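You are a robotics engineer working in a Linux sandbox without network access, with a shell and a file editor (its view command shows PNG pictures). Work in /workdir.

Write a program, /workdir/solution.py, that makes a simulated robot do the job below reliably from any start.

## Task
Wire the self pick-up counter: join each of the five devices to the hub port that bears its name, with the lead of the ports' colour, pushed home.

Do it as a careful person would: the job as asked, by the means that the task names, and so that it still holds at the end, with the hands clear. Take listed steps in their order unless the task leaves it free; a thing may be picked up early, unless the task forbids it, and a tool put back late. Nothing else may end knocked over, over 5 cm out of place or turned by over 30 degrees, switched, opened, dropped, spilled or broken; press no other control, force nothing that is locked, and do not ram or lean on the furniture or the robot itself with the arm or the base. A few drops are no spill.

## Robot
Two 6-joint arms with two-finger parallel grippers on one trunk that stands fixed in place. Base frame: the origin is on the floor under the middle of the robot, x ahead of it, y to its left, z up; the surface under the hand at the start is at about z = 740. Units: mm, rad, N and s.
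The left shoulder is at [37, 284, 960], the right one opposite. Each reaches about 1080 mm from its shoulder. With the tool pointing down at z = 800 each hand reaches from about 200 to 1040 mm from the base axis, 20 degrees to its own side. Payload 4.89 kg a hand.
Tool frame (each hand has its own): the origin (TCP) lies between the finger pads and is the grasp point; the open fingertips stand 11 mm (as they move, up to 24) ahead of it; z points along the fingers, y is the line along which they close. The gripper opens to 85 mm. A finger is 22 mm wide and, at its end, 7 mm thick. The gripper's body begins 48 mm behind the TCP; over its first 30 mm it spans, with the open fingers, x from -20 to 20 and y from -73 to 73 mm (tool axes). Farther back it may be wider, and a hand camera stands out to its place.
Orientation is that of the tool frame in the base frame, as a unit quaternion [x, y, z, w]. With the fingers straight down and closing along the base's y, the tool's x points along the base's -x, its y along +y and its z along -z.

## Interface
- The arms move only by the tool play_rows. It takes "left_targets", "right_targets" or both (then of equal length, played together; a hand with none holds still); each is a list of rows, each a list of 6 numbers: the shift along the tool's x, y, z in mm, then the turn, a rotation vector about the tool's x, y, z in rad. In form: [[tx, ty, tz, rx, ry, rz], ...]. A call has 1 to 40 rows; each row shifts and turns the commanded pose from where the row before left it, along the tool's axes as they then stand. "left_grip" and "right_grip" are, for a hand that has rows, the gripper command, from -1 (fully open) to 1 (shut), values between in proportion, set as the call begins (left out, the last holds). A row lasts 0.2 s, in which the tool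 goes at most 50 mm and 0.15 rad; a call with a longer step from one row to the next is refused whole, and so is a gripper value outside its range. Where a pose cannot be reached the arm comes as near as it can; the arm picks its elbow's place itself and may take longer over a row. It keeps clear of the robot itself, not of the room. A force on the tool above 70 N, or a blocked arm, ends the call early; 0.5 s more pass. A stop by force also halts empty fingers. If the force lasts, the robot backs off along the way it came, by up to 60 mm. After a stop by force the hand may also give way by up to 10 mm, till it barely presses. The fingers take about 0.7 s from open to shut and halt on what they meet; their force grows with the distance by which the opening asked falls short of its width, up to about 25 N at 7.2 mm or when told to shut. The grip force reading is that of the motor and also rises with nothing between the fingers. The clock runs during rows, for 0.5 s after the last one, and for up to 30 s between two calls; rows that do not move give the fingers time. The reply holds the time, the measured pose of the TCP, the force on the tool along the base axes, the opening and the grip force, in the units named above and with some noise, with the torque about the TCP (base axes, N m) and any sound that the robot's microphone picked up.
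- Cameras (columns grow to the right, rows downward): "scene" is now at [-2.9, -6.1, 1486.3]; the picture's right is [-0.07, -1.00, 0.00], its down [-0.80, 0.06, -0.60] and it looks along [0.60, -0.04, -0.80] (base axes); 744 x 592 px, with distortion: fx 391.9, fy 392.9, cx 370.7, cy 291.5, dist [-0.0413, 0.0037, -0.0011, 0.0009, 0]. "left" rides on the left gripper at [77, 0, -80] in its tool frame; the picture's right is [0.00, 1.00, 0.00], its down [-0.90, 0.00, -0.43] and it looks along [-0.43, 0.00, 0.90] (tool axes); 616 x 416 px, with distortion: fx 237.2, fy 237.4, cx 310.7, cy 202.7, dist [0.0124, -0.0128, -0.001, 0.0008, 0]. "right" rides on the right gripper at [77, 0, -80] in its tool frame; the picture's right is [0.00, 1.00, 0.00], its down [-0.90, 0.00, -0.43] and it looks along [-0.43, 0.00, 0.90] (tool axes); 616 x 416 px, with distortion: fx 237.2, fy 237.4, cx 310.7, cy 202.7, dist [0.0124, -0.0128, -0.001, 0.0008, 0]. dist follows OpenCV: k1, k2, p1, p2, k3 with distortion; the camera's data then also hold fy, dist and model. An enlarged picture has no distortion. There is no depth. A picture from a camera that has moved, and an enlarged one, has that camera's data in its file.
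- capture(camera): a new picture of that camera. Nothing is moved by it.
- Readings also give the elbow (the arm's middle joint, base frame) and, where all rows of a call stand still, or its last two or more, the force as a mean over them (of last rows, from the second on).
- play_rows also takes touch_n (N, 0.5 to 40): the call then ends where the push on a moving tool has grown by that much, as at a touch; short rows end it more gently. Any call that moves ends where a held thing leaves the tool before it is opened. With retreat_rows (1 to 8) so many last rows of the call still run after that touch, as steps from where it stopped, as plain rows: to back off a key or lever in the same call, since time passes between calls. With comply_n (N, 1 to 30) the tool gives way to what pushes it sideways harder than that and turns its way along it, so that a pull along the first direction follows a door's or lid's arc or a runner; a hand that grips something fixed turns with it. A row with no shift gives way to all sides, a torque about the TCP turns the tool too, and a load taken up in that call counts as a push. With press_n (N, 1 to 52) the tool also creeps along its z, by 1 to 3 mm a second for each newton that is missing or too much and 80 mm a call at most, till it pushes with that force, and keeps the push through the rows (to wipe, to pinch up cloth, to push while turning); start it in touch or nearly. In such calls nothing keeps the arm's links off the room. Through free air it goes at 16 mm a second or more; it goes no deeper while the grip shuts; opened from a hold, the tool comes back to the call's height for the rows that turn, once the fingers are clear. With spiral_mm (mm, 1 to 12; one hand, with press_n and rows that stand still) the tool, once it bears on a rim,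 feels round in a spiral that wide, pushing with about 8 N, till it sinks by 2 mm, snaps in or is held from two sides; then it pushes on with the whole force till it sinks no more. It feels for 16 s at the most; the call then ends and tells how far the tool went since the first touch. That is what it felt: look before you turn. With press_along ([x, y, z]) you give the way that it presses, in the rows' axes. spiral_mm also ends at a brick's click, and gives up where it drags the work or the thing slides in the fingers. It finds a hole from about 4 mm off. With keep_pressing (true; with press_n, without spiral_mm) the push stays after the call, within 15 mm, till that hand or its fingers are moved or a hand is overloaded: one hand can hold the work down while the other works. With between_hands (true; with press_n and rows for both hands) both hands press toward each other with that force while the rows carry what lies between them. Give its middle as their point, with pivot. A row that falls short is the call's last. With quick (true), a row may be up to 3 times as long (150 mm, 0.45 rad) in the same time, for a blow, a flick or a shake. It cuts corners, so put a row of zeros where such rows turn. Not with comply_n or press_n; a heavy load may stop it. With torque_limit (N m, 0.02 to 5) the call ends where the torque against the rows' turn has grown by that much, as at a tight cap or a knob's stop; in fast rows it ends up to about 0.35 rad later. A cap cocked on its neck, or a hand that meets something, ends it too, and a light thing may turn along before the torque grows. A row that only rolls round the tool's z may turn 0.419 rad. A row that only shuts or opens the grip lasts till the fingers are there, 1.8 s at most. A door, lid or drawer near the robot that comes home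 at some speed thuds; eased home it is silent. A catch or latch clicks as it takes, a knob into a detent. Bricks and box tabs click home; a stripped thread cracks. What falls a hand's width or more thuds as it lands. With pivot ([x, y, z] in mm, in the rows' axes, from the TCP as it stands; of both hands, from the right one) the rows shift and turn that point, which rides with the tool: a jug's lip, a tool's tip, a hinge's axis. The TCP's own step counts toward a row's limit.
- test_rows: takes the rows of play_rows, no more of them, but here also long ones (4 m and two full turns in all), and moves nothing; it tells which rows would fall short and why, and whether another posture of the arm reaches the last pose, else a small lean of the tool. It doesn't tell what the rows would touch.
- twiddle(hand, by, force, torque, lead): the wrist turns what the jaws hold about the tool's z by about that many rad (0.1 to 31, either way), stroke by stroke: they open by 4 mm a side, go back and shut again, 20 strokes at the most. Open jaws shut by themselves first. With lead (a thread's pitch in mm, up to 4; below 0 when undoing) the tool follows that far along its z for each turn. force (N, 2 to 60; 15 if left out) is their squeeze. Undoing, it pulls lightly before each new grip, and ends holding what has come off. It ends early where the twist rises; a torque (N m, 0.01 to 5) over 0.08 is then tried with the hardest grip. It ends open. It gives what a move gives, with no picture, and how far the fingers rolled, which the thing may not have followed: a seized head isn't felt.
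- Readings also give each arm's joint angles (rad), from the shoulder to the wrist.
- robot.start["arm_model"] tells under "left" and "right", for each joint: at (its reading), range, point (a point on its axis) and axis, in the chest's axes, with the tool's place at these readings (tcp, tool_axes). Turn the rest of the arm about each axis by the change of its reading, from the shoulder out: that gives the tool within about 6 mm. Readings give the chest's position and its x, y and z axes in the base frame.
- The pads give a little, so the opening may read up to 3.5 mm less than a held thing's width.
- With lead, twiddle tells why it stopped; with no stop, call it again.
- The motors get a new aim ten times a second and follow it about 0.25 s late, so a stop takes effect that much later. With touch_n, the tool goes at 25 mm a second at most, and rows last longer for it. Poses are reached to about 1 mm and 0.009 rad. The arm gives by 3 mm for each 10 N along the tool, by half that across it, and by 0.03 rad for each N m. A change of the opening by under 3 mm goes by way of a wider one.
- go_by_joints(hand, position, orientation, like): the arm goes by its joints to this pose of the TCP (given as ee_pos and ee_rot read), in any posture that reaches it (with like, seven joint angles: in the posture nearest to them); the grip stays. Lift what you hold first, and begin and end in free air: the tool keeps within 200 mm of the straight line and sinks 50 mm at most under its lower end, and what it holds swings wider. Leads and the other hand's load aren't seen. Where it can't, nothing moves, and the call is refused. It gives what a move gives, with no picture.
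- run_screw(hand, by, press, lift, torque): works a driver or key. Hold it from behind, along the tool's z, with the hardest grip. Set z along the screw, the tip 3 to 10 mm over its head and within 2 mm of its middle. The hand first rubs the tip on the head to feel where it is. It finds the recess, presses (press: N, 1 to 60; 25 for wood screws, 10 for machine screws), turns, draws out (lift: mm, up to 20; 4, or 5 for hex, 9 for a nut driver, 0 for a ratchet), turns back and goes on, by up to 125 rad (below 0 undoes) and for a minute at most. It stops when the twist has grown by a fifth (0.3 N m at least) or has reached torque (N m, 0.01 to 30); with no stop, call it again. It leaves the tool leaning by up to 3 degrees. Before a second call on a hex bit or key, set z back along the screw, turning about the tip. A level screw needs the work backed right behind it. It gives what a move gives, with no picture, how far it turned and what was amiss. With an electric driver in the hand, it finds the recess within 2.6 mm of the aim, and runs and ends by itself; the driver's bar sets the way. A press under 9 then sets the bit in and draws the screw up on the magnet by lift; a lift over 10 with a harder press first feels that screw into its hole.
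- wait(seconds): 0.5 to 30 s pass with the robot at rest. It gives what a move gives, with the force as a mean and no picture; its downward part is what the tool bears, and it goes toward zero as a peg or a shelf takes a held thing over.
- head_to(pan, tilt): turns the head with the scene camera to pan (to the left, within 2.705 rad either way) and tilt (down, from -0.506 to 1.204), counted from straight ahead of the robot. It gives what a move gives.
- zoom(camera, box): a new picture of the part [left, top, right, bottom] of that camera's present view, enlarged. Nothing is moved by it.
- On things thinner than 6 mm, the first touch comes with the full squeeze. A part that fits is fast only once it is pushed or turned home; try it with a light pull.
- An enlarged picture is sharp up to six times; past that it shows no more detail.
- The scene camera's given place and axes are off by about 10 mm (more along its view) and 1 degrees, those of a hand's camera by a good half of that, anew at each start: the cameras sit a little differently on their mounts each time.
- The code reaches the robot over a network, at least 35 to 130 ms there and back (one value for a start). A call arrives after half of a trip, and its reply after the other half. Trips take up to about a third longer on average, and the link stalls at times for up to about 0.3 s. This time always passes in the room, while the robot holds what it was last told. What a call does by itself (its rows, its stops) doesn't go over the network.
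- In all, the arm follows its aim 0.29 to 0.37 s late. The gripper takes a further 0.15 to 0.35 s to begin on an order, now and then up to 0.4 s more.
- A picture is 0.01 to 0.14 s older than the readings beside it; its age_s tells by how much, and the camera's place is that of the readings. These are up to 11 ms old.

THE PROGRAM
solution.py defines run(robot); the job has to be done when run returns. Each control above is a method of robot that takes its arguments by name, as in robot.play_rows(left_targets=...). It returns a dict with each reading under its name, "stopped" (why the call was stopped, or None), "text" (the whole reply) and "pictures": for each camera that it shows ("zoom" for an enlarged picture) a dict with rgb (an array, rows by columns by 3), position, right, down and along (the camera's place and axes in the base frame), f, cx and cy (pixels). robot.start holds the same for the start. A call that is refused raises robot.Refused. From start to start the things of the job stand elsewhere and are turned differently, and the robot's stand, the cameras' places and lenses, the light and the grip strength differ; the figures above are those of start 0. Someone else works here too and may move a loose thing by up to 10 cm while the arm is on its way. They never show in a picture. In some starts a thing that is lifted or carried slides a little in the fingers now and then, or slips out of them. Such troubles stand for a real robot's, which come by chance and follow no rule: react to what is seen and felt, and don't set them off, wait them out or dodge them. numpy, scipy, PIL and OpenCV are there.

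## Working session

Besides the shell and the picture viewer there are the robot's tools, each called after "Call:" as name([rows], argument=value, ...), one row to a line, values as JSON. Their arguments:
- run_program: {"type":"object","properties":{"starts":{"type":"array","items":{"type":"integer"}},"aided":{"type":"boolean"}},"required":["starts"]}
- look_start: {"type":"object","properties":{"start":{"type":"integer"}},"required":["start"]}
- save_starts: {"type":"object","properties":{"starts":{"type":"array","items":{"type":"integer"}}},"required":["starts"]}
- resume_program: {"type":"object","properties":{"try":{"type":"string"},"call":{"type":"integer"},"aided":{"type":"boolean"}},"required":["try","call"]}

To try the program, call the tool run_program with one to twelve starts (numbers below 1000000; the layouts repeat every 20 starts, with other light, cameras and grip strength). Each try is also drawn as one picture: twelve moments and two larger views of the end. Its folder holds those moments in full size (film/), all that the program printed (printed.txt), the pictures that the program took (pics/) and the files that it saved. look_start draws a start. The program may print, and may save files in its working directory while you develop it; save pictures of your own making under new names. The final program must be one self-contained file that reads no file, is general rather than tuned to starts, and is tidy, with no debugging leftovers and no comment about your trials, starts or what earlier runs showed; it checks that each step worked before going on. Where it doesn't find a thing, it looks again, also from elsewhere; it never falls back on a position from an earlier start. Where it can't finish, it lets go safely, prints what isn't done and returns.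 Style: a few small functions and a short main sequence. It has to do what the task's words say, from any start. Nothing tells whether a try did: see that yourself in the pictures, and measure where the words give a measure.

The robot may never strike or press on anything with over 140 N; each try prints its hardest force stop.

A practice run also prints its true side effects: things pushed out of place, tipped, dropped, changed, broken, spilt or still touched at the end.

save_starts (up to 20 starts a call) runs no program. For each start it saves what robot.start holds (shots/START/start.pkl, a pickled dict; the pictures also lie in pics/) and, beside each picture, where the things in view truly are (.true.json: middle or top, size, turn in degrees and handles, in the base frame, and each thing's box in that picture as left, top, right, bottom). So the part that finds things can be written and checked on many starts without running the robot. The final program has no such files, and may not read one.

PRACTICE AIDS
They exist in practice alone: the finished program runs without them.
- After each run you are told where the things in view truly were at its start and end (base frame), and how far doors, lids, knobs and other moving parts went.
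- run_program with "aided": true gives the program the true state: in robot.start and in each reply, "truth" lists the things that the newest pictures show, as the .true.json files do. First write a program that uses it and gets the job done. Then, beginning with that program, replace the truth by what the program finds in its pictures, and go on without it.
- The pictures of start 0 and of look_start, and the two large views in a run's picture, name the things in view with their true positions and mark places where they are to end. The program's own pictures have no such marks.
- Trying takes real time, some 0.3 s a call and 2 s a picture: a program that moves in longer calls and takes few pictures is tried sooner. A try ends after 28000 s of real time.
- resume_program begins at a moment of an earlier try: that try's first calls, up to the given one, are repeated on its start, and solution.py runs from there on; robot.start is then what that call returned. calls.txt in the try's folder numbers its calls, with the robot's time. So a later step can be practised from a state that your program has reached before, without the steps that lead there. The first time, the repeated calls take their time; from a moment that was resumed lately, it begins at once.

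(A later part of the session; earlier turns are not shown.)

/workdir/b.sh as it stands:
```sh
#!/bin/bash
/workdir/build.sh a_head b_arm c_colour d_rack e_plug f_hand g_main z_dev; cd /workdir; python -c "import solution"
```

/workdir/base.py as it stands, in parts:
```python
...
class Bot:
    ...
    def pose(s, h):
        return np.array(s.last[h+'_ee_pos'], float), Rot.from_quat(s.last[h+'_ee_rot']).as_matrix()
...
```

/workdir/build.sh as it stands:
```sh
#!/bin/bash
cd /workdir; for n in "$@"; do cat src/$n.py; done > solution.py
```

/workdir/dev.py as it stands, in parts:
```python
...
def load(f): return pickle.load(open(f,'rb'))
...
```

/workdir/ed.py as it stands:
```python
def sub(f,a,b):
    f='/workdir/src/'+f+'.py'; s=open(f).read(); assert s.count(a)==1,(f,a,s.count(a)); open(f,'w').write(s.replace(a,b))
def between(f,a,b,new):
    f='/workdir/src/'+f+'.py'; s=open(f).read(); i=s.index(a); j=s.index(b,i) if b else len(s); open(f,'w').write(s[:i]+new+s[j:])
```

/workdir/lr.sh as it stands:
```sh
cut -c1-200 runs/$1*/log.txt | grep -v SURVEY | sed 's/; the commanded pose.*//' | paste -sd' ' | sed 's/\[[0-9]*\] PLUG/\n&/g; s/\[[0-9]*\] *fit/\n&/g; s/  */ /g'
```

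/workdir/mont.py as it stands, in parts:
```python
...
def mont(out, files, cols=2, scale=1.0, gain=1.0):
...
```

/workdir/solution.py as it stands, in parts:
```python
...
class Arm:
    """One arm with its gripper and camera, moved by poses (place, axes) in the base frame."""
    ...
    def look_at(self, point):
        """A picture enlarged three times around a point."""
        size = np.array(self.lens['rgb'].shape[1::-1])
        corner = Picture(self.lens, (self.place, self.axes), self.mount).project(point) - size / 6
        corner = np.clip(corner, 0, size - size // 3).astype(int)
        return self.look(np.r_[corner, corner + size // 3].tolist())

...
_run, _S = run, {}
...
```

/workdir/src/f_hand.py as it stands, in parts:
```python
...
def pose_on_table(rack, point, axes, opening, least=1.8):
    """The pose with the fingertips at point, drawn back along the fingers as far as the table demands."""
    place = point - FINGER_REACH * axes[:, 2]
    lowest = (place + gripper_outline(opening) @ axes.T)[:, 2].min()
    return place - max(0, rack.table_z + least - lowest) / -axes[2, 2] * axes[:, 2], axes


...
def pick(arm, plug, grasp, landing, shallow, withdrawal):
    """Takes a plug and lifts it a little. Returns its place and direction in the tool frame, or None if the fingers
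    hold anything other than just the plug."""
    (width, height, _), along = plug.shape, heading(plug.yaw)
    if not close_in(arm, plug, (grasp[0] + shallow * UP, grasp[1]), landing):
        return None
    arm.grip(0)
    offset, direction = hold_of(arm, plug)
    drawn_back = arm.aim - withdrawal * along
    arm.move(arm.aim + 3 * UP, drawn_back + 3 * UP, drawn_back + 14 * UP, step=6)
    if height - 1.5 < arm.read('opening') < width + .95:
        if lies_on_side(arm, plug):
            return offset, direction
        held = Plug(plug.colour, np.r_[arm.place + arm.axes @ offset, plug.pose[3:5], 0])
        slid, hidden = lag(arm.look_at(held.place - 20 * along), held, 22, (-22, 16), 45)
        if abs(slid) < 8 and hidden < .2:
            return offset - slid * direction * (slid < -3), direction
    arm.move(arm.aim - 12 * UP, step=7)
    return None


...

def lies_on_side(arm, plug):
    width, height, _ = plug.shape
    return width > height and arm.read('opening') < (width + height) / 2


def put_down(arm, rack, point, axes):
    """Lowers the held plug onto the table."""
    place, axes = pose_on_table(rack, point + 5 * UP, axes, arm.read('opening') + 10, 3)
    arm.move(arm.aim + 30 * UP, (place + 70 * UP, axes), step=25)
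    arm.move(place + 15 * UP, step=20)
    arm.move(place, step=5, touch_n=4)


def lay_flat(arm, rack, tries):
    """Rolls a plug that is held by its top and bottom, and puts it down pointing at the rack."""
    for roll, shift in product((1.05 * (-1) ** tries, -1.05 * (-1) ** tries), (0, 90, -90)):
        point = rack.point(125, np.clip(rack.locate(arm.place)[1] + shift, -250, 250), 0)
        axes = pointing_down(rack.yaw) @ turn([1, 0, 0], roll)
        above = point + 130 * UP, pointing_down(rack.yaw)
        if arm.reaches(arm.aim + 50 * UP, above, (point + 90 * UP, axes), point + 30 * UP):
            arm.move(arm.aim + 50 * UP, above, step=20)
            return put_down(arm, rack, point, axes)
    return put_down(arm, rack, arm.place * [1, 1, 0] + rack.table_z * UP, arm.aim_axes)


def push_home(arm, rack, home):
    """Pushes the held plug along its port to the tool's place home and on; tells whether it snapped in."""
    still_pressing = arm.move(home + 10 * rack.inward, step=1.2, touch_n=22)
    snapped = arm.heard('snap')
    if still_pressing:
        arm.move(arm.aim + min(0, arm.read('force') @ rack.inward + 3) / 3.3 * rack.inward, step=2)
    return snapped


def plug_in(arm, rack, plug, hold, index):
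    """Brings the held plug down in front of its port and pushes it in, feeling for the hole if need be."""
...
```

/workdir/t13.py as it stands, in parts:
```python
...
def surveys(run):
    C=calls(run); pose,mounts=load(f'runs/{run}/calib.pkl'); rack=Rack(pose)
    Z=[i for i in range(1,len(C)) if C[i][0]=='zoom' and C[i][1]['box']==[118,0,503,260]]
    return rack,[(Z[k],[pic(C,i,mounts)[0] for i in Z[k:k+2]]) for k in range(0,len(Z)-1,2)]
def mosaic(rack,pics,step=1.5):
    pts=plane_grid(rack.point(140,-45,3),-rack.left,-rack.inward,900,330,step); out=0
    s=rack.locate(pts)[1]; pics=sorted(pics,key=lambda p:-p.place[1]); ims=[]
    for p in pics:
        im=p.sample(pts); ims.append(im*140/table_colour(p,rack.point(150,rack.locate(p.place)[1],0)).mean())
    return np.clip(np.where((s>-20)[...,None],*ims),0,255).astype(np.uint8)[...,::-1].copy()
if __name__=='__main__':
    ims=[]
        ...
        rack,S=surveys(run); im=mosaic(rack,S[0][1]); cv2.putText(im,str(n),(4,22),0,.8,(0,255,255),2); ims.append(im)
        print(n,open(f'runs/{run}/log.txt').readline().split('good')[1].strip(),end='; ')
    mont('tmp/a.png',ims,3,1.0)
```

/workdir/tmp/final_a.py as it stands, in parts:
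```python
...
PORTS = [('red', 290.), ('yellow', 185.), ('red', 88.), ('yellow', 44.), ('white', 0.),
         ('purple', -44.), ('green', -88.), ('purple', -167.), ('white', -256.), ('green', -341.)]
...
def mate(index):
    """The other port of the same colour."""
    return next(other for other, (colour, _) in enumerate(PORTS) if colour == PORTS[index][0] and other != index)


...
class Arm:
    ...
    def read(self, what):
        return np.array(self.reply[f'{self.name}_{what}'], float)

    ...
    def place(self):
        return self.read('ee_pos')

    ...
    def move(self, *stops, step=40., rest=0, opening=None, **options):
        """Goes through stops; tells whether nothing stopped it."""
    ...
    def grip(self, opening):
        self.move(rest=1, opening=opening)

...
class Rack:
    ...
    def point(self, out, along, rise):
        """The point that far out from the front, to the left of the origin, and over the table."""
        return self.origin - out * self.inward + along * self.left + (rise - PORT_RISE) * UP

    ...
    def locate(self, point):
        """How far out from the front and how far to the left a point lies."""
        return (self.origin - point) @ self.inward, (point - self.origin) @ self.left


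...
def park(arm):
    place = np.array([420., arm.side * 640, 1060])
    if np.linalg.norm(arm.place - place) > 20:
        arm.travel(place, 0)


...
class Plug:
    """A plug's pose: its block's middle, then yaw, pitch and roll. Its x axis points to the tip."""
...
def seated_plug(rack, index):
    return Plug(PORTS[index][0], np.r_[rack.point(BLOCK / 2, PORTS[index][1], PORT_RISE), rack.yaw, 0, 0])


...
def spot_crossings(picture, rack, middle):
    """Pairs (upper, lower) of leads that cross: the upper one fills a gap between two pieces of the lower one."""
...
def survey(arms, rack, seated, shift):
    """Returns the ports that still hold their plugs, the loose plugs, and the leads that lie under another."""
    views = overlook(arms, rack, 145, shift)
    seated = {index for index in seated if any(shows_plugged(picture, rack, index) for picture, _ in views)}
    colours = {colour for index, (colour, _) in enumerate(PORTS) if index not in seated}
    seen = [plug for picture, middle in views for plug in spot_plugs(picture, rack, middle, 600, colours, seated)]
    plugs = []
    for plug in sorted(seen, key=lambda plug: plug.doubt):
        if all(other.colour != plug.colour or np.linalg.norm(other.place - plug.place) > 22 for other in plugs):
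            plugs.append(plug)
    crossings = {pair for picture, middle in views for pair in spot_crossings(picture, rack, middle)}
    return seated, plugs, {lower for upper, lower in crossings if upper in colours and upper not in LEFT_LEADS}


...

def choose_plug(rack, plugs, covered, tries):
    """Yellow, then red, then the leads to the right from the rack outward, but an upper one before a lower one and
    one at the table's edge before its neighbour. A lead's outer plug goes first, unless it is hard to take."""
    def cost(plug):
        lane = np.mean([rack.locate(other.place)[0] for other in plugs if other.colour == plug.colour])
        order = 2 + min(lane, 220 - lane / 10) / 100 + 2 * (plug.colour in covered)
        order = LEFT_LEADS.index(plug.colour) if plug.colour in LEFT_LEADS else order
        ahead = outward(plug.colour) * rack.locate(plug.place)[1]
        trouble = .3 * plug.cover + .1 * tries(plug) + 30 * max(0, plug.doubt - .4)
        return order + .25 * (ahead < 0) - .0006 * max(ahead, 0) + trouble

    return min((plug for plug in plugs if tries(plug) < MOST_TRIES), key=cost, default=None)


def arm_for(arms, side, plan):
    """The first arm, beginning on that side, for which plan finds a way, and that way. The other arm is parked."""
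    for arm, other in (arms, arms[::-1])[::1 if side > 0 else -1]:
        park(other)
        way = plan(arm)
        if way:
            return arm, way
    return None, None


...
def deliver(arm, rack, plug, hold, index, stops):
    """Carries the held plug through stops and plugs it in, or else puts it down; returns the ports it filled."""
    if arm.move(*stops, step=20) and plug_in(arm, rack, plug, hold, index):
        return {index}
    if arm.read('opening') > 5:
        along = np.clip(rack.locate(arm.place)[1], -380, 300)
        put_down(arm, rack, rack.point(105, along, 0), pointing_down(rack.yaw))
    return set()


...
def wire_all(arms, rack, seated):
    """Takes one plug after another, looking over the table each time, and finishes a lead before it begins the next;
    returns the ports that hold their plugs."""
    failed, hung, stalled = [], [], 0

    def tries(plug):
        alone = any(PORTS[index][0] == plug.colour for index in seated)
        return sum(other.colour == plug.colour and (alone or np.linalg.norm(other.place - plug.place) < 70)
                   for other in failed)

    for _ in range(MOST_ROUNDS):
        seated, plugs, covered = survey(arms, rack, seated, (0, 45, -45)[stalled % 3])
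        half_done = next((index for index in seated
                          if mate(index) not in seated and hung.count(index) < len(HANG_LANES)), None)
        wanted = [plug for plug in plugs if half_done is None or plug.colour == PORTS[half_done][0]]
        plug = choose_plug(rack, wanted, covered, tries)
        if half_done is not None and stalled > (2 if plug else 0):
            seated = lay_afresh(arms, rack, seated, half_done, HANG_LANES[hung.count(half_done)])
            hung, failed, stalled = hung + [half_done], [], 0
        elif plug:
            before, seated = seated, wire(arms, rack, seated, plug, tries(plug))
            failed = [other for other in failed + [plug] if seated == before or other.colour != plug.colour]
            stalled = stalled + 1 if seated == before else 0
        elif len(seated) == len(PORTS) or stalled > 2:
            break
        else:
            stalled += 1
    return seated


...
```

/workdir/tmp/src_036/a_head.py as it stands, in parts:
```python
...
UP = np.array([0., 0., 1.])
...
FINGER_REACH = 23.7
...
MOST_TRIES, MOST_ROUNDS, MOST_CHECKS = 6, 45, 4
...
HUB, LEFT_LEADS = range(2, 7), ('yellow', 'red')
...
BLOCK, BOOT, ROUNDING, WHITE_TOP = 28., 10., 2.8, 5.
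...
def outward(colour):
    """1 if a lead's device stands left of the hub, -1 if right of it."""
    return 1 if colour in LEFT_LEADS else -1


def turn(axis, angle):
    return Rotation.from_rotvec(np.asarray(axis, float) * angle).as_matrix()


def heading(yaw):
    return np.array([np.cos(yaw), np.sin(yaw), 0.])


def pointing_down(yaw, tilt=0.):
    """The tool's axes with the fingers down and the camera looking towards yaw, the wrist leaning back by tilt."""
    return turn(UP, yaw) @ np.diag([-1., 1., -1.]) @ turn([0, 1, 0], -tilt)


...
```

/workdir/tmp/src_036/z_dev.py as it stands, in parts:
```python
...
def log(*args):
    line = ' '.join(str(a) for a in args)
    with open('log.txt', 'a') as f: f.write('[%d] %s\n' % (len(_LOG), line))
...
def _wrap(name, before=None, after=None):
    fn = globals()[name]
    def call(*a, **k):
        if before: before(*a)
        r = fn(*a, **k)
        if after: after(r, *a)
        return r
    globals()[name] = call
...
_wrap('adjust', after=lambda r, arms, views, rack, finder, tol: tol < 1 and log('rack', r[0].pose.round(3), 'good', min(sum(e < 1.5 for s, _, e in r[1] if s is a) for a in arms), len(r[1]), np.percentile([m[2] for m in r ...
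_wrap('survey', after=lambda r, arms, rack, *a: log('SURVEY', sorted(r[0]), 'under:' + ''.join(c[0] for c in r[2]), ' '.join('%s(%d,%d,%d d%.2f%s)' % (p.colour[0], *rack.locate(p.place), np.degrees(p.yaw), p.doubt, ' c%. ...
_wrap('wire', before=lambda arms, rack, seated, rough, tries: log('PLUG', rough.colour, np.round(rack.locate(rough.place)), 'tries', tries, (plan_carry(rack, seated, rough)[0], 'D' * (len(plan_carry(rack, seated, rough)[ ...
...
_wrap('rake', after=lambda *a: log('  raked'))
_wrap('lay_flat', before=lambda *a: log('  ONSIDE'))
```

View /workdir/tmp/b.png

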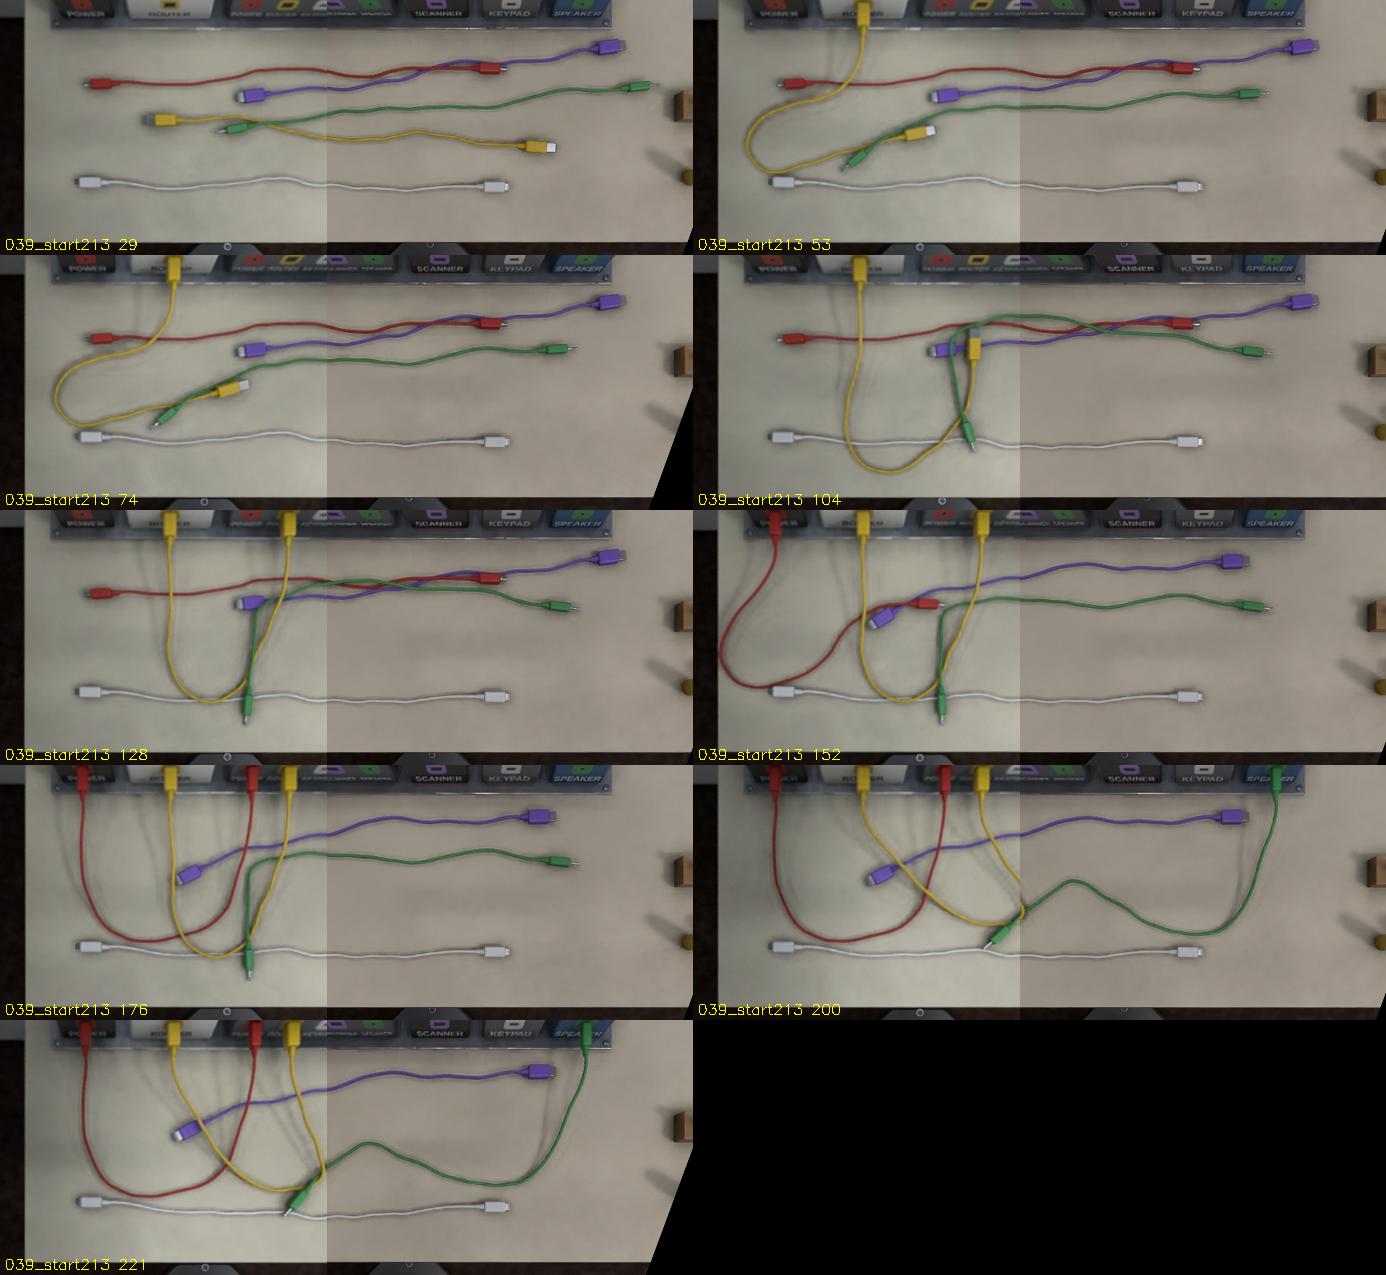

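```bash
cd /workdir && cat > t26.py <<'EOF'
from t13 import *
import multiprocessing as mp, re
def one(run):
    rack,S=surveys(run)
    L={int(m[1]):eval(m[2]) for m in re.finditer(r'\[(\d+)\] SURVEY (\[[^\]]*\])',open(f'runs/{run}/log.txt').read())}
    out=[]
    for i,pics in S:
        seated=L.get(i+2)
        if seated is None: continue
        half=[PORTS[k][0] for k in seated if mate(k) not in seated]
        if not half: continue
        loose={c for k,(c,_) in enumerate(PORTS) if k not in seated}
        pairs=set()
        for p in pics:
            side=1 if p.place[1]>rack.origin[1] else -1
            pairs|=spot_crossings(p,rack,rack.point(145,side*205-20,0))
        hit={(u,l) for u,l in pairs if l in half and u in loose}
        if hit:
            im=mosaic(rack,pics); cv2.putText(im,f'{run} {i+2} {hit}',(4,im.shape[0]-6),0,.5,(0,255,255),1)
            out.append((run,i+2,hit,im))
    return out
if __name__=='__main__':
    runs=[d.split('/')[1] for d in sorted(glob.glob('runs/029*')+glob.glob('runs/030*')+glob.glob('runs/036*')+glob.glob('runs/039*'))]
    R=sum(mp.Pool(4).map(one,runs),[])
    for r in R: print(r[:3])
    mont('tmp/a.png',[r[3] for r in R],3,1.0)
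EOF
time python t26.py && echo OK
```

```text
('029_start100', 53, {('green', 'yellow')})
('029_start100', 74, {('green', 'yellow')})
('029_start107', 147, {('green', 'purple')})
('029_start107', 209, {('purple', 'green')})
('030_start113', 53, {('green', 'yellow')})
('030_start113', 74, {('green', 'yellow')})
('030_start114', 229, {('white', 'green')})
('036_start1032', 194, {('white', 'green')})
('036_start1040', 53, {('green', 'yellow')})
('036_start112', 194, {('white', 'green')})
('039_start213', 53, {('green', 'yellow')})
('039_start213', 74, {('green', 'yellow')})
OK
real	0m29.810s
user	0m53.274s
sys	0m3.540s
```

View /workdir/tmp/a.png

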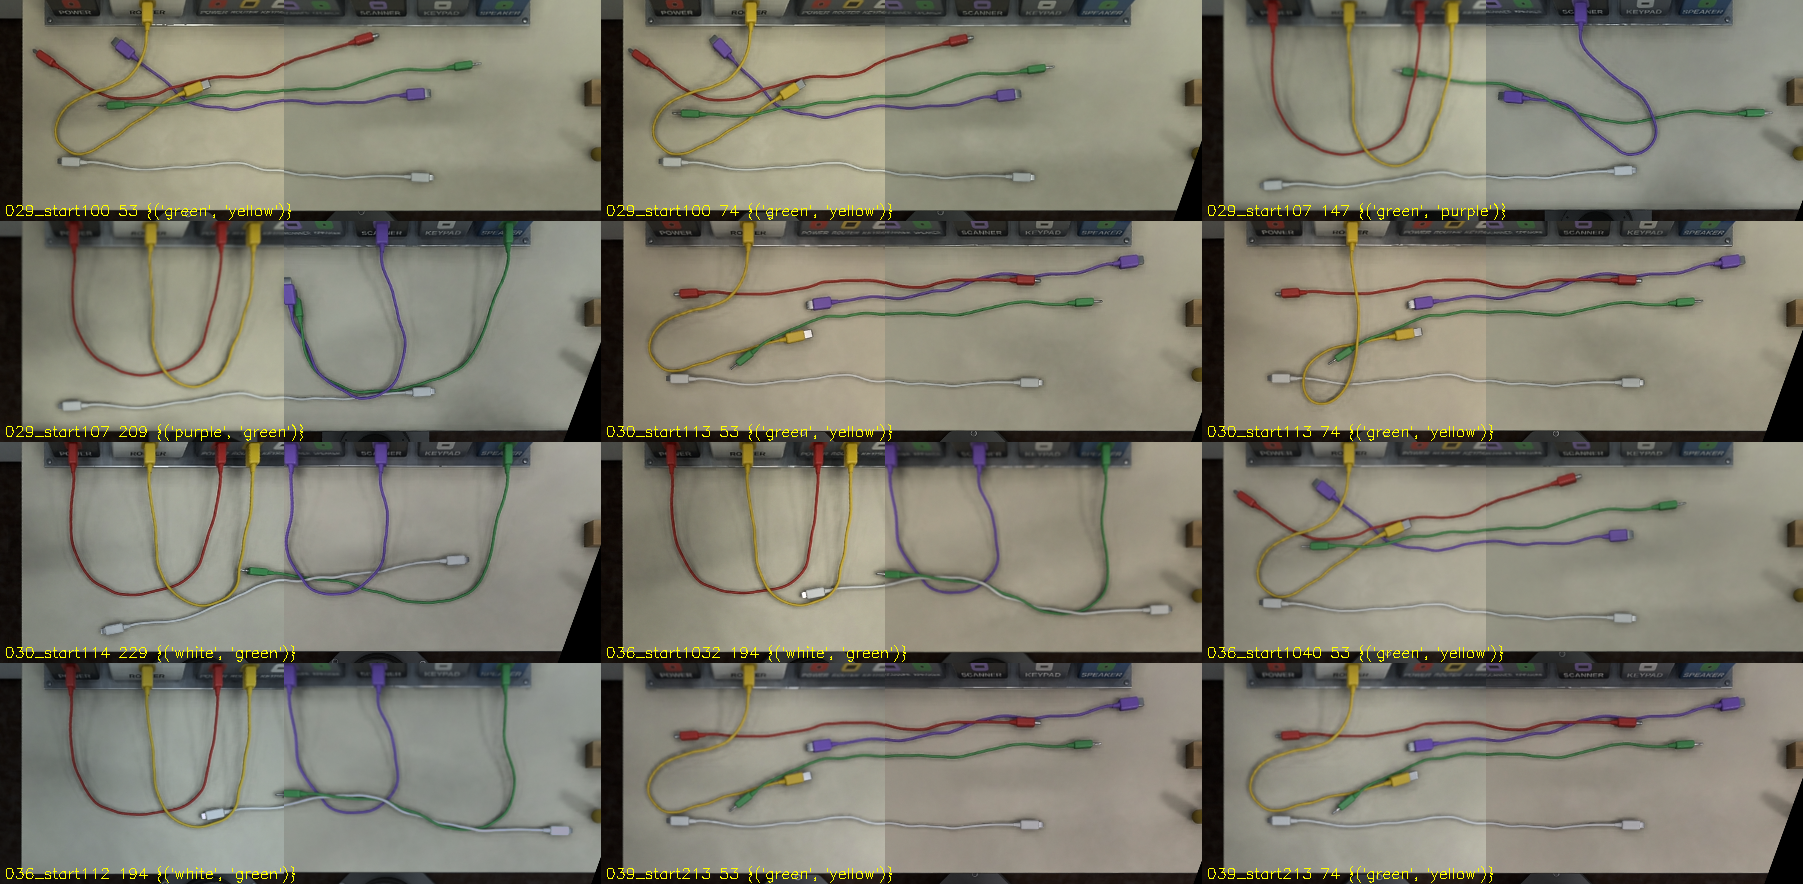

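```bash
cd /workdir && cp -r src tmp/src_a && python - <<'EOF'
from ed import *
between('f_hand','def lay_flat(','def push_home(','''def roll_over(arm, helper, rack, plug, hold):
    """For a plug that is held by its top and bottom: the other hand takes its tip and rolls it by a quarter,
    while this one opens and shuts again."""
    yaw = rack.yaw + helper.side * np.pi / 2
    middle, axes = rack.point(150, np.clip(rack.locate(plug.place)[1], -80, 80), 170), levelled(hold, yaw)
    tip = middle + (BLOCK / 2 + 1.5 + FINGER_REACH) * heading(yaw)
    away, upright = tip + 70 * heading(yaw), pointing_down(yaw, -np.pi / 2)
    rolled = upright @ turn(UP, helper.side * np.pi / 2)
    if not arm.move(arm.aim + 50 * UP, (middle, pointing_down(rack.yaw)), (middle - axes @ hold[0], axes), step=20):
        return
    if helper.move((away, upright), step=25, opening=24) and helper.move(tip + 22 * heading(yaw), step=12, rest=1):
        helper.move(tip, step=4, touch_n=3)
        helper.grip(0)
        if helper.read('opening') > 1:
            arm.grip(plug.shape.width + 12)
            helper.move((helper.aim, rolled), rest=1)
            arm.grip(0)
        helper.grip(24)
        helper.move(away, step=12)
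    park(helper)
    arm.move((middle, pointing_down(rack.yaw)))


''')
sub('f_hand','''def lies_on_side(arm, plug):''','''def levelled(hold, yaw):
    """The tool's axes at which the held plug lies level and points towards yaw."""
    _, direction = hold
    return pointing_down(yaw, np.arctan2(direction[2], -direction[0]))


def lies_on_side(arm, plug):''')
sub('f_hand','''    offset, direction = hold
    axes = pointing_down(rack.yaw, np.arctan2(direction[2], -direction[0]))
    home = seated_plug(rack, index).place - axes @ offset
''','''    axes = levelled(hold, rack.yaw)
    home = seated_plug(rack, index).place - axes @ hold[0]
''')
sub('f_hand','''        if lies_on_side(arm, plug):
            return offset, direction
        held = Plug(plug.colour, np.r_[arm.place + arm.axes @ offset, plug.pose[3:5], 0])
''','''        roll = np.pi / 2 * lies_on_side(arm, plug)
        held = Plug(plug.colour, np.r_[arm.place + arm.axes @ offset, plug.pose[3:5], roll])
''')
between('f_hand','def put_down(','def roll_over(','''def put_down(arm, rack):
    """Lowers the held plug onto the table in front of the rack."""
    point = rack.point(105, np.clip(rack.locate(arm.place)[1], -380, 300), 5)
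    place, axes = pose_on_table(rack, point, pointing_down(rack.yaw), arm.read('opening') + 10)
    arm.move(arm.aim + 30 * UP, (place + 70 * UP, axes), step=20)
    arm.move(place + 20 * UP, step=10)
    arm.move(place, step=5, touch_n=4)


''')
sub('g_main','''    if arm.move(*stops, step=20) and plug_in(arm, rack, plug, hold, index):
        return {index}
    if arm.read('opening') > 5:
        along = np.clip(rack.locate(arm.place)[1], -380, 300)
        put_down(arm, rack, rack.point(105, along, 0), pointing_down(rack.yaw))
''','''    if not lies_on_side(arm, plug) and arm.move(*stops, step=20) and plug_in(arm, rack, plug, hold, index):
        return {index}
    if arm.read('opening') > 5:
        put_down(arm, rack)
''')
sub('g_main','''            lay_flat(arm, rack, tries)
        elif hold:
''','''            roll_over(arm, next(other for other in arms if other is not arm), rack, plug, hold)
        if hold:
''')
sub('g_main','''the loose plugs, and the leads that lie under another."""''','''the loose plugs, and the crossings of leads."""''')
sub('g_main','''    crossings = {pair for picture, middle in views for pair in spot_crossings(picture, rack, middle)}
    return seated, plugs, {lower for upper, lower in crossings if upper in colours and upper not in LEFT_LEADS}
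''','''    return seated, plugs, {pair for picture, middle in views for pair in spot_crossings(picture, rack, middle)}
''')
between('g_main','def choose_plug(','def arm_for(','''def choose_plug(rack, plugs, crossings, tries):
    """Yellow, then red, then the leads to the right from the rack outward, but an upper one before a lower one and
    one at the table's edge before its neighbour. A lead's outer plug goes first, unless it is hard to take."""
    covered = {lower for upper, lower in crossings if upper not in LEFT_LEADS}
    on_top = {upper for upper, lower in crossings if lower in LEFT_LEADS} - {lower for _, lower in crossings}

    def cost(plug):
        lane = np.mean([rack.locate(other.place)[0] for other in plugs if other.colour == plug.colour])
        order = -1 if plug.colour in on_top else 2 + min(lane, 220 - lane / 10) / 100 + 2 * (plug.colour in covered)
        order = LEFT_LEADS.index(plug.colour) if plug.colour in LEFT_LEADS else order
        ahead = outward(plug.colour) * rack.locate(plug.place)[1]
        trouble = .3 * plug.cover + .1 * tries(plug) + 30 * max(0, plug.doubt - .4)
        return order + .25 * (ahead < 0) - .0006 * max(ahead, 0) + trouble

    return min((plug for plug in plugs if tries(plug) < MOST_TRIES), key=cost, default=None)


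''')
sub('g_main','failed, hung, stalled = [], [], 0','failed, hung, crossings, stalled = [], [], set(), 0')
sub('g_main','''        seated, plugs, covered = survey(arms, rack, seated, (0, 45, -45)[stalled % 3])
''','''        seated, plugs, seen = survey(arms, rack, seated, (0, 45, -45)[stalled % 3])
        crossings = {pair for pair in crossings | seen if not any(PORTS[index][0] in pair for index in seated)}
''')
sub('g_main','choose_plug(rack, wanted, covered, tries)','choose_plug(rack, wanted, crossings, tries)')
sub('z_dev',"'under:' + ''.join(c[0] for c in r[2])","'over:' + ','.join(u[0] + l[0] for u, l in r[2])")
sub('z_dev',"_wrap('lay_flat', before=lambda *a: log('  ONSIDE'))","_wrap('roll_over', before=lambda arm, *a: log('  ONSIDE', arm.read('opening')), after=lambda r, arm, *a: log('  rolled', arm.read('opening')))")
EOF
python - <<'EOF'
import numpy as np
exec(open('/workdir/src/a_head.py').read())
for side in (1,-1):
    yaw=side*np.pi/2; u=pointing_down(yaw,-np.pi/2); r=u@turn(UP,side*np.pi/2); print(side,'cam up',u[:,0].round(2),'z',u[:,2].round(2),'cam rolled',r[:,0].round(2))
EOF
```

```text
1 cam up [-0. -0.  1.] z [-0. -1. -0.] cam rolled [-1.  0.  0.]
-1 cam up [-0.  0.  1.] z [-0.  1. -0.] cam rolled [-1. -0.  0.]
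```

```bash
cd /workdir && ./b.sh && cat >> solution.py <<'EOF'
_pick = pick
_wrap('wire', before=lambda arms, rack, *a: _S.update(arms=arms, rack=rack))
def pick(arm, plug, *a):
    hold = _pick(arm, plug, *a)
    if hold and plug.shape.width > plug.shape.height and not lies_on_side(arm, plug):
        roll_over(arm, next(o for o in _S['arms'] if o is not arm), _S['rack'], plug, hold)
        arm.look_at(arm.place + arm.axes @ hold[0]); log('pic', plug.colour)
    return hold
_grip = Arm.grip
def grip(arm, opening):
    _grip(arm, opening)
    if abs(arm.axes[2, 2]) < .5 and opening == 0:
        log('   tip', arm.name, arm.read('opening'), arm.read('force'))
        arm.look_at(arm.place + 40 * arm.axes[:, 2]); log('pic', 'tip')
Arm.grip = grip
EOF
python -c "import solution"
```

```text
(no output)
```

Call:
run_program(starts=[102,113])

```text
start 102: the program ran to its end; ended at 1456 s after 730 calls; force stops 0; side effects: none; picture: runs/052_start102/film.png
truly, at the start (base frame, mm): red lead middle [420.0, 9.0, 743.0]; red plug middle [412.0, 261.0, 746.0], turned 2.0 degrees; red plug middle [430.0, -242.0, 746.0], turned -178.0 degrees; purple lead middle [470.0, -229.0, 742.0]; purple plug middle [483.0, 2.0, 745.0], turned -3.0 degrees; purple plug middle [459.0, -460.0, 745.0], turned 177.0 degrees; yellow lead middle [358.0, -32.0, 743.0]; yellow plug middle [351.0, 211.0, 746.0], turned 1.0 degrees; yellow plug middle [363.0, -275.0, 746.0], turned -179.0 degrees; green lead middle [338.0, -199.0, 742.0]; green plug middle [325.0, 65.0, 745.0], turned 3.0 degrees; green plug middle [350.0, -462.0, 745.0], turned -177.0 degrees; white lead middle [272.0, 33.0, 742.0]; white plug middle [282.0, 293.0, 745.0], turned -2.0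 degrees; white plug middle [264.0, -227.0, 745.0], turned 178.0 degrees; battery middle [411.0, -517.0, 767.0], turned -90.0 degrees
truly, at the end (base frame, mm): red lead middle [388.0, 160.0, 755.0]; red plug middle [512.0, 265.0, 775.0], turned -90.0 degrees; red plug middle [512.0, 63.0, 775.0], turned -90.0 degrees; purple lead middle [396.0, -152.0, 756.0]; purple plug middle [512.0, -69.0, 775.0], turned 90.0 degrees; purple plug middle [511.0, -192.0, 775.0], turned -89.0 degrees; yellow lead middle [394.0, 111.0, 754.0]; yellow plug middle [513.0, 19.0, 775.0], turned 90.0 degrees; yellow plug middle [513.0, 160.0, 775.0], turned -91.0 degrees; green lead middle [386.0, -241.0, 756.0]; green plug middle [514.0, -113.0, 775.0], turned -90.0 degrees; green plug middle [514.0, -366.0, 775.0], turned -90.0 degrees; white lead middle [387.0, -159.0, 756.0]; white plug middle [510.0, -25.0, 775.0], turned 90.0 degrees; white plug middle [510.0, -281.0, 775.0], turned -89.0 degrees; battery middle [411.0, -621.0, 767.0], turned -90.0 degrees
All five leads are plugged in.

start 113: the program ran to its end; ended at 882 s after 392 calls; force stops 0; side effects: none; picture: runs/052_start113/film.png
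truly, at the start (base frame, mm): red lead middle [554.0, 46.0, 743.0]; red plug middle [541.0, 298.0, 746.0], turned 3.0 degrees; red plug middle [561.0, -206.0, 746.0], turned 179.0 degrees; purple lead middle [557.0, -129.0, 742.0]; purple plug middle [527.0, 100.0, 745.0], turned 8.0 degrees; purple plug middle [589.0, -358.0, 745.0], turned -172.0 degrees; yellow lead middle [479.0, -25.0, 743.0]; yellow plug middle [495.0, 217.0, 746.0], turned 1.0 degrees; yellow plug middle [460.0, -267.0, 746.0], turned 176.0 degrees; green lead middle [513.0, -137.0, 743.0]; green plug middle [484.0, 126.0, 746.0], turned 10.0 degrees; green plug middle [538.0, -400.0, 745.0], turned -174.0 degrees; white lead middle [411.0, 50.0, 742.0]; white plug middle [415.0, 310.0, 745.0], turned -1.0 degrees; white plug middle [409.0, -210.0, 745.0], turned 179.0 degrees; battery middle [511.0, -467.0, 767.0], turned -90.0 degrees
truly, at the end (base frame, mm): red lead middle [488.0, 219.0, 754.0]; red plug middle [612.0, 315.0, 775.0], turned -90.0 degrees; red plug middle [612.0, 113.0, 775.0], turned -90.0 degrees; purple lead middle [496.0, -108.0, 759.0]; purple plug middle [611.0, -19.0, 775.0], turned -90.0 degrees; purple plug middle [611.0, -142.0, 775.0], turned 90.0 degrees; yellow lead middle [490.0, 136.0, 752.0]; yellow plug middle [613.0, 210.0, 775.0], turned -90.0 degrees; yellow plug middle [613.0, 69.0, 775.0], turned -90.0 degrees; green lead middle [489.0, -180.0, 756.0]; green plug middle [614.0, -63.0, 775.0], turned -90.0 degrees; green plug middle [614.0, -316.0, 775.0], turned -90.0 degrees; white lead middle [491.0, -83.0, 755.0]; white plug middle [610.0, 25.0, 775.0], turned -89.0 degrees; white plug middle [609.0, -227.0, 775.0], turned 79.0 degrees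; tag barrel middle [421.0, -623.0, 772.0], turned -90.0 degrees
All five leads are plugged in.
```

```bash
cd /workdir; sh lr.sh 052_start102 | cut -c1-520; echo; echo =====; sh lr.sh 052_start113 | cut -c1-520; ls runs/052_start102 runs/052_start102/film; python - <<'EOF'
import json,glob
for f in glob.glob('shots/2/pics/*scene*true.json')+glob.glob('shots/1002/pics/*scene*true.json'):
    d=json.load(open(f)); d=d if isinstance(d,list) else d.get('things',d)
    print(f,[ (t.get('name'),t.get('middle')) for t in d if 'plug' not in t.get('name','') and 'lead' not in t.get('name','')])
EOF
```

```text
[25] rack [526.195 -25.261 774.582 -0.001] good 18 36 [0.19 0.42 1.33] 
[29] PLUG yellow [175. 234.] tries 0 (1, '') 
[35] fit left [174.8 235.1] z7.1 ypr [91. -0. -3.] doubt 0.008 [36] down 0 0 [42] slid 1.6 [42] grip 14.6 [42] ONSIDE 14.6 [47] tip right 11.6 [0.4 0. 0.4] [48] pic tip [55] rolled 13.3 [56] pic yellow [56] ONSIDE 13.3 [61] tip right 8.0 [-2.3 -0.7 -0.3] [62] pic tip [69] rolled 15.1 [74] push [ 0.1 0.6 -0. ] SNAP 
[80] PLUG yellow [193. 131.] tries 0 (3, '') 
[86] fit left [193.6 130.7] z6.6 ypr [-67. -1. 88.] doubt 0.005 [87] down 0 0 [93] slid -0.8 [93] grip 13.4 [93] ONSIDE 13.4 [98] tip right 8.0 [0.5 0.1 0.6] [99] pic tip [106] rolled 14.8 [110] push [-0.5 0.5 -1.6] SNAP 
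[116] PLUG red [114. 287.] tries 0 (0, '') 
[122] fit left [115. 286.2] z6.2 ypr [93. -0. 1.] doubt 0.009 [123] down 0 0 [129] slid 0.8 [129] grip 11.7 [134] push [-0.4 -0.2 0.5] SNAP 
[140] PLUG red [113. 106.] tries 0 (2, '') 
[146] fit left [113.3 104.6] z5.8 ypr [-63. -0. -2.] doubt 0.007 [147] down 0 0 [153] slid 0.4 [153] grip 12.0 [157] push [-0.4 0.3 -0.2] SNAP 
[163] PLUG purple [ 65. -438.] tries 0 (7, '') 
[169] fit right [ 66.4 -435.4] z5.3 ypr [-94. 0. 9.] doubt 0.004 [170] down 0 0 [176] slid 0.4 [176] grip 16.9 [176] ONSIDE 16.9 [178] SHORT n: row 26 (row 26: the arm can't take that pose from this posture; short by 8.0 mm and 0.017 rad) [180] rolled 17.1 [181] pic purple [186] push [ 0.2 0.3 -0.2] SNAP 
[192] PLUG purple [106. -46.] tries 0 (5, '') 
[198] fit right [107. -46.3] z4.7 ypr [26. -1. 7.] doubt 0.002 [199] down 0 0 [205] slid 0.4 [205] grip 16.8 [205] ONSIDE 16.8 [210] tip left 12.2 [-1.6 -0.5 0.8] [211] pic tip [217] SHORT n: row 2 (row 2: the arm can't take that pose from this posture; short by 37.0 mm and 0.105 rad) [218] rolled 10.2 [219] pic purple [219] ONSIDE 10.2 [224] tip left 10.1 [-1.9 -0.5 0.9] [225] pic tip [231] SHORT n: row 2 (row 2: the arm can't take that pose from this posture; short by 37.0 mm and 0.087 rad) [232] rolled 16.9 [236
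[246] PLUG hang 2 [249] SHORT n: row 2 (row 2: the arm can't take that pose from this posture; short by 37.0 mm and 0.105 rad) [251] SHORT n: row 2 (row 2: the arm can't take that pose from this posture; short by 13.0 mm and 0.105 rad) [255] SHORT n: row 2 (row 2: the arm can't take that pose from this posture; short by 15.0 mm and 0.105 rad) 
[258] PLUG hang 2 [261] SHORT n: row 2 (row 2: the arm can't take that pose from this posture; short by 38.0 mm and 0.105 rad) [263] SHORT n: row 2 (row 2: the arm can't take that pose from this posture; short by 14.0 mm and 0.105 rad) [267] SHORT n: row 2 (row 2: the arm can't take that pose from this posture; short by 15.0 mm and 0.105 rad) 
[270] PLUG hang 2 [273] SHORT n: row 2 (row 2: the arm can't take that pose from this posture; short by 35.0 mm and 0.105 rad) [275] SHORT n: row 2 (row 2: the arm can't take that pose from this posture; short by 14.0 mm and 0.105 rad) [279] SHORT n: row 2 (row 2: the arm can't take that pose from this posture; short by 16.0 mm and 0.105 rad) 
[282] PLUG hang 2 [285] SHORT n: row 2 (row 2: the arm can't take that pose from this posture; short by 40.0 mm and 0.105 rad) [287] SHORT n: row 2 (row 2: the arm can't take that pose from this posture; short by 13.0 mm and 0.105 rad) [291] SHORT n: row 2 (row 2: the arm can't take that pose from this posture; short by 14.0 mm and 0.105 rad) 
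[294] PLUG hang 3 [297] SHORT n: row 2 (row 2: the arm can't take that pose from this posture; short by 39.0 mm and 0.105 rad) [299] SHORT n: row 2 (row 2: the arm can't take that pose from this posture; short by 12.0 mm and 0.105 rad) [303] SHORT n: row 2 (row 2: the arm can't take that pose from this posture; short by 15.0 mm and 0.105 rad) 
[306] PLUG hang 3 [309] SHORT n: row 2 (row 2: the arm can't take that pose from this posture; short by 39.0 mm and 0.105 rad) [311] SHORT n: row 2 (row 2: the arm can't take that pose from this posture; short by 12.0 mm and 0.105 rad) [315] SHORT n: row 2 (row 2: the arm can't take that pose from this posture; short by 14.0 mm and 0.105 rad) 
[318] PLUG hang 3 
[326] PLUG yellow [ 14. 184.] tries 0 (1, '') 
[332] fit left [ 14.3 185.3] z34.8 ypr [ 1. -2. -2.] doubt 0.010 [333] down -10 0 [333] ploughed [340] slid 3.2 [340] grip 14.9 [340] ONSIDE 14.9 [341] STOP stopped in row 4 (left hand): the held thing left the tool [341] rolled 0.0 [342] pic yellow [342] ONSIDE 0.0 [347] tip right 0.0 [0.4 0.2 0.5] [348] pic tip [352] rolled 0.0 
[358] PLUG yellow [ 14. 178.] tries 1 (1, '') 
[364] fit left [ 15.8 184.5] z34.4 ypr [4. 4. 5.] doubt 0.006 [365] down -24 0 [365] ploughed [372] slid 0.4 [372] grip 15.1 [372] ONSIDE 15.1 [373] STOP stopped in row 4 (left hand): the held thing left the tool [373] rolled 0.0 [374] pic yellow [374] ONSIDE 0.0 [379] tip right 0.0 [-0.5 0.5 0.4] [380] pic tip [384] rolled 0.0 
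[390] PLUG yellow [ 15. 185.] tries 2 (1, '') 
[396] fit left [ 17.5 183.6] z35.1 ypr [6. 3. 3.] doubt 0.006 [397] down -44 0 [397] ploughed [404] slid 2.8 [404] grip 14.8 [404] ONSIDE 14.8 [405] play_rows ['heard: pop'] [409] tip right 0.0 [ 0.2 0.1 -0.4] [410] pic tip [414] rolled 15.2 [415] pic yellow [419] push [ 9.3 -1.7 7.1] [421] spiral [] 
[431] PLUG hang 3 [438] took 14.9 [439] play_rows ['heard: pop'] [445] push [-0.1 0.4 2. ] SNAP 
[451] PLUG yellow [ 88. 154.] tries 0 (3, '') 
[457] fit left [ 89.2 153.8] z6.7 ypr [-31. -1. -3.] doubt 0.007 [458] down 0 0 [464] slid 0.8 [464] grip 15.2 [464] ONSIDE 15.2 [469] tip right 11.4 [ 0.2 0.8 -0.3] [470] pic tip [477] rolled 13.1 [478] pic yellow [478] ONSIDE 13.1 [483] tip right 7.8 [-1.6 0.2 0.5] [484] pic tip [491] rolled 15.5 [495] push [1.2 0.5 0.9] SNAP 
[501] PLUG red [ 15. 299.] tries 0 (0, '') 
[507] fit left [ 12.7 290.2] z35.6 ypr [-0. -2. 84.] doubt 0.011 [508] down -12 0 [508] ploughed [515] slid 10.0 [516] grip 11.9 [516] rejected 
[522] PLUG red [ 15. 295.] tries 1 (0, '') 
[528] fit left [ 12.6 289.9] z36.1 ypr [ 0. -0. 85.] doubt 0.016 [529] down -14 0 [529] ploughed [536] slid 6.0 [536] grip 11.9 [537] STOP stopped in row 4 (left hand): the held thing left the tool 
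[543] PLUG red [ 15. 304.] tries 2 (0, '') 
[549] fit left [ 19.5 291.4] z33.3 ypr [-3. -4. -4.] doubt 0.009 [550] down -6 0 [550] ploughed [557] slid 3.6 [557] grip 11.9 [558] play_rows ['heard: pop'] [561] push [-3.6 -0.4 -1.2] [563] spiral [] 
[573] PLUG red [ 99. 298.] tries 3 (0, '') 
[579] fit left [ 99.4 298.4] z5.2 ypr [ 0. -1. -2.] doubt 0.008 [580] down -10 3.4 [580] ploughed [587] slid -0.4 [587] grip 11.8 [591] push [-0.5 0.2 -0.2] SNAP 
[597] PLUG green [ 176. -437.] tries 0 (9, '') 
[603] fit right [ 175.8 -434.9] z5.8 ypr [-86. -0. 4.] doubt 0.010 [604] down 0 0 [610] slid 0.8 [610] grip 10.7 [614] push [0.3 0.1 0.1] SNAP 
[620] PLUG green [185. -31.] tries 0 (6, '') 
[626] fit right [185.4 -31.5] z5.5 ypr [100. -1. -2.] doubt 0.008 [627] down 0 0 [633] slid 0.8 [633] grip 10.9 [637] push [-11.6 0.5 0.2] [639] spiral ['heard: snap'] [639] STOP stopped in row 3 (right hand): it sank and bears again, or is held from two sides 
[645] PLUG white [ 261. -204.] tries 0 (8, '') 
[651] fit right [ 261.5 -204.2] z5.0 ypr [-92. -1. -1.] doubt 0.011 [652] down 0 0 [658] slid 0.8 [658] grip 13.8 [658] ONSIDE 13.8 [660] SHORT n: row 26 (row 26: the arm can't take that pose from this posture; short by 7.0 mm and 0.017 rad) [662] rolled 13.8 [663] pic white [668] push [0.6 0.5 0.4] SNAP 
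[674] PLUG white [227. 11.] tries 0 (4, '') 
[680] fit right [227.4 9.5] z4.6 ypr [59. -1. 2.] doubt 0.048 [681] down 0 0 [687] slid -1.2 [687] grip 13.9 [687] ONSIDE 13.9 [692] tip left 8.3 [ 0.7 -0.8 1.1] [693] pic tip [700] rolled 9.9 [701] pic white [701] ONSIDE 9.9 [706] tip left 2.5 [-1.1 -0.4 0.4] [707] pic tip [714] rolled 14.1 [718] push [0.1 0.3 0.1] SNAP [728] GAPS [0.0, 0.4, -0.4, -0.4, -0.8, -0.4, -0.8, -0.4, -0.4, -1.2]

=====
[25] rack [626.046 25.138 774.718 0. ] good 18 36 [0.29 0.54 1.2 ] 
[29] PLUG green [ 88. -423.] tries 0 (9, '') 
[35] fit right [ 88. -423.3] z6.3 ypr [-83. -0. 2.] doubt 0.011 [36] down 0 0 [42] slid 1.2 [42] grip 11.2 [46] push [ 0.1 -0. 1.3] SNAP 
[52] PLUG green [166. -30.] tries 0 (6, '') 
[58] fit right [165.2 -30.5] z5.8 ypr [91. -1. 3.] doubt 0.015 [59] down -18 3.1 [59] ploughed [66] slid 0.0 [66] grip 10.5 [70] push [ 0.1 -0.1 -0.2] SNAP 
[76] PLUG yellow [133. 192.] tries 0 (1, '') 
[82] fit left [131.9 190.2] z6.5 ypr [90. -0. 4.] doubt 0.007 [83] down 0 0 [89] slid -0.8 [89] grip 14.9 [89] ONSIDE 14.9 [91] SHORT n: row 26 (row 26: the arm can't take that pose from this posture; short by 7.0 mm and 0.017 rad) [93] rolled 15.2 [94] pic yellow [99] push [-0.1 0.1 0.6] SNAP 
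[105] PLUG yellow [165. 134.] tries 0 (3, '') 
[111] fit left [162.8 133.3] z7.2 ypr [-64. -0. 75.] doubt 0.004 [112] down 0 0 [118] slid 0.0 [118] grip 15.3 [118] ONSIDE 15.3 [120] SHORT n: row 26 (row 26: the arm can't take that pose from this posture; short by 7.0 mm and 0.017 rad) [122] rolled 15.1 [123] pic yellow [127] push [-0.1 -0.5 0.1] SNAP 
[133] PLUG red [ 85. 275.] tries 0 (0, '') 
[139] fit left [ 85.4 272.4] z6.9 ypr [94. 1. 1.] doubt 0.011 [140] down 0 0 [146] slid 0.0 [146] grip 12.2 [151] push [-0.6 -0.1 0.7] SNAP 
[157] PLUG red [106. 104.] tries 0 (2, '') 
[163] fit left [105.6 103.8] z8.9 ypr [-94. 3. 1.] doubt 0.006 [164] down 26 0.3 [164] ploughed [171] slid 0.4 [171] grip 12.0 [175] push [-1.4 -0.4 2. ] SNAP 
[181] PLUG white [ 217. -237.] tries 0 (8, '') 
[187] fit right [ 217. -237.2] z6.0 ypr [-91. -2. -4.] doubt 0.030 [188] down 0 2.4 [194] slid 1.6 [194] grip 13.8 [194] ONSIDE 13.8 [199] tip left 8.4 [ 0. 1.5 -0.7] [200] pic tip [207] rolled 10.1 [208] pic white [208] ONSIDE 10.1 [213] tip left 2.5 [-0.9 -0.1 -0.6] [214] pic tip [221] rolled 14.2 [226] push [ 2. -0.2 0.2] SNAP 
[232] PLUG white [213. -28.] tries 0 (4, '') 
[238] fit left [212. -29.2] z5.8 ypr [64. 1. 57.] doubt 0.037 [239] down 0 0 [245] slid 0.0 [245] grip 14.1 [245] ONSIDE 14.1 [250] tip right 8.1 [2.1 0.3 0.1] [251] pic tip [258] rolled 10.2 [259] pic white [259] ONSIDE 10.2 [264] tip right 2.4 [ 3.4 -0.5 0.2] [265] pic tip [272] rolled 14.0 [276] push [-7.7 -0.7 0.3] [278] spiral ['heard: snap'] [278] STOP stopped in row 3 (left hand): it sank and bears again, or is held from two sides 
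[284] PLUG purple [ 48. -291.] tries 0 (7, '') 
[290] fit right [ 46.3 -290.9] z5.9 ypr [-87. -1. 36.] doubt 0.005 [291] down 0 0 [297] slid 0.4 [297] grip 17.5 [297] ONSIDE 17.5 [302] tip left 12.4 [-1.4 -0.2 0.2] [303] pic tip [310] rolled 9.9 [311] pic purple [311] ONSIDE 9.9 [316] tip left 4.6 [ 0.1 -0.8 -0.4] [317] pic tip [324] rolled 17.2 [329] push [-1. 0.4 -1.2] SNAP 
[335] PLUG purple [187. -49.] tries 0 (5, '') 
[341] fit right [184.9 -51.1] z5.9 ypr [90. -1. 38.] doubt 0.001 [342] down 18 2.4 [342] ploughed [349] slid 0.4 [349] grip 17.2 [349] ONSIDE 17.2 [354] tip left 11.7 [ 2.6 0.2 -0.2] [355] pic tip [362] rolled 10.2 [363] pic purple [363] ONSIDE 10.2 [368] tip left 4.3 [ 0.9 -0.2 0.6] [369] pic tip [376] rolled 17.1 [380] push [ 0.4 -0.1 0. ] SNAP [390] GAPS [1.6, 1.6, 1.2, 1.6, 1.2, 0.4, 0.0, 0.0, -1.6, -0.4]
runs/052_start102:
calib.pkl
calls.pkl
calls.txt
film
film.png
log.txt
pics
printed.txt
solution.py

runs/052_start102/film:
00_0s.png
01_38s.png
02_94s.png
03_144s.png
04_213s.png
05_339s.png
06_473s.png
07_722s.png
08_860s.png
09_1013s.png
10_1252s.png
11_1456s.png
shots/2/pics/000_scene.true.json [('battery', None)]
shots/1002/pics/000_scene.true.json [('battery', None)]
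```

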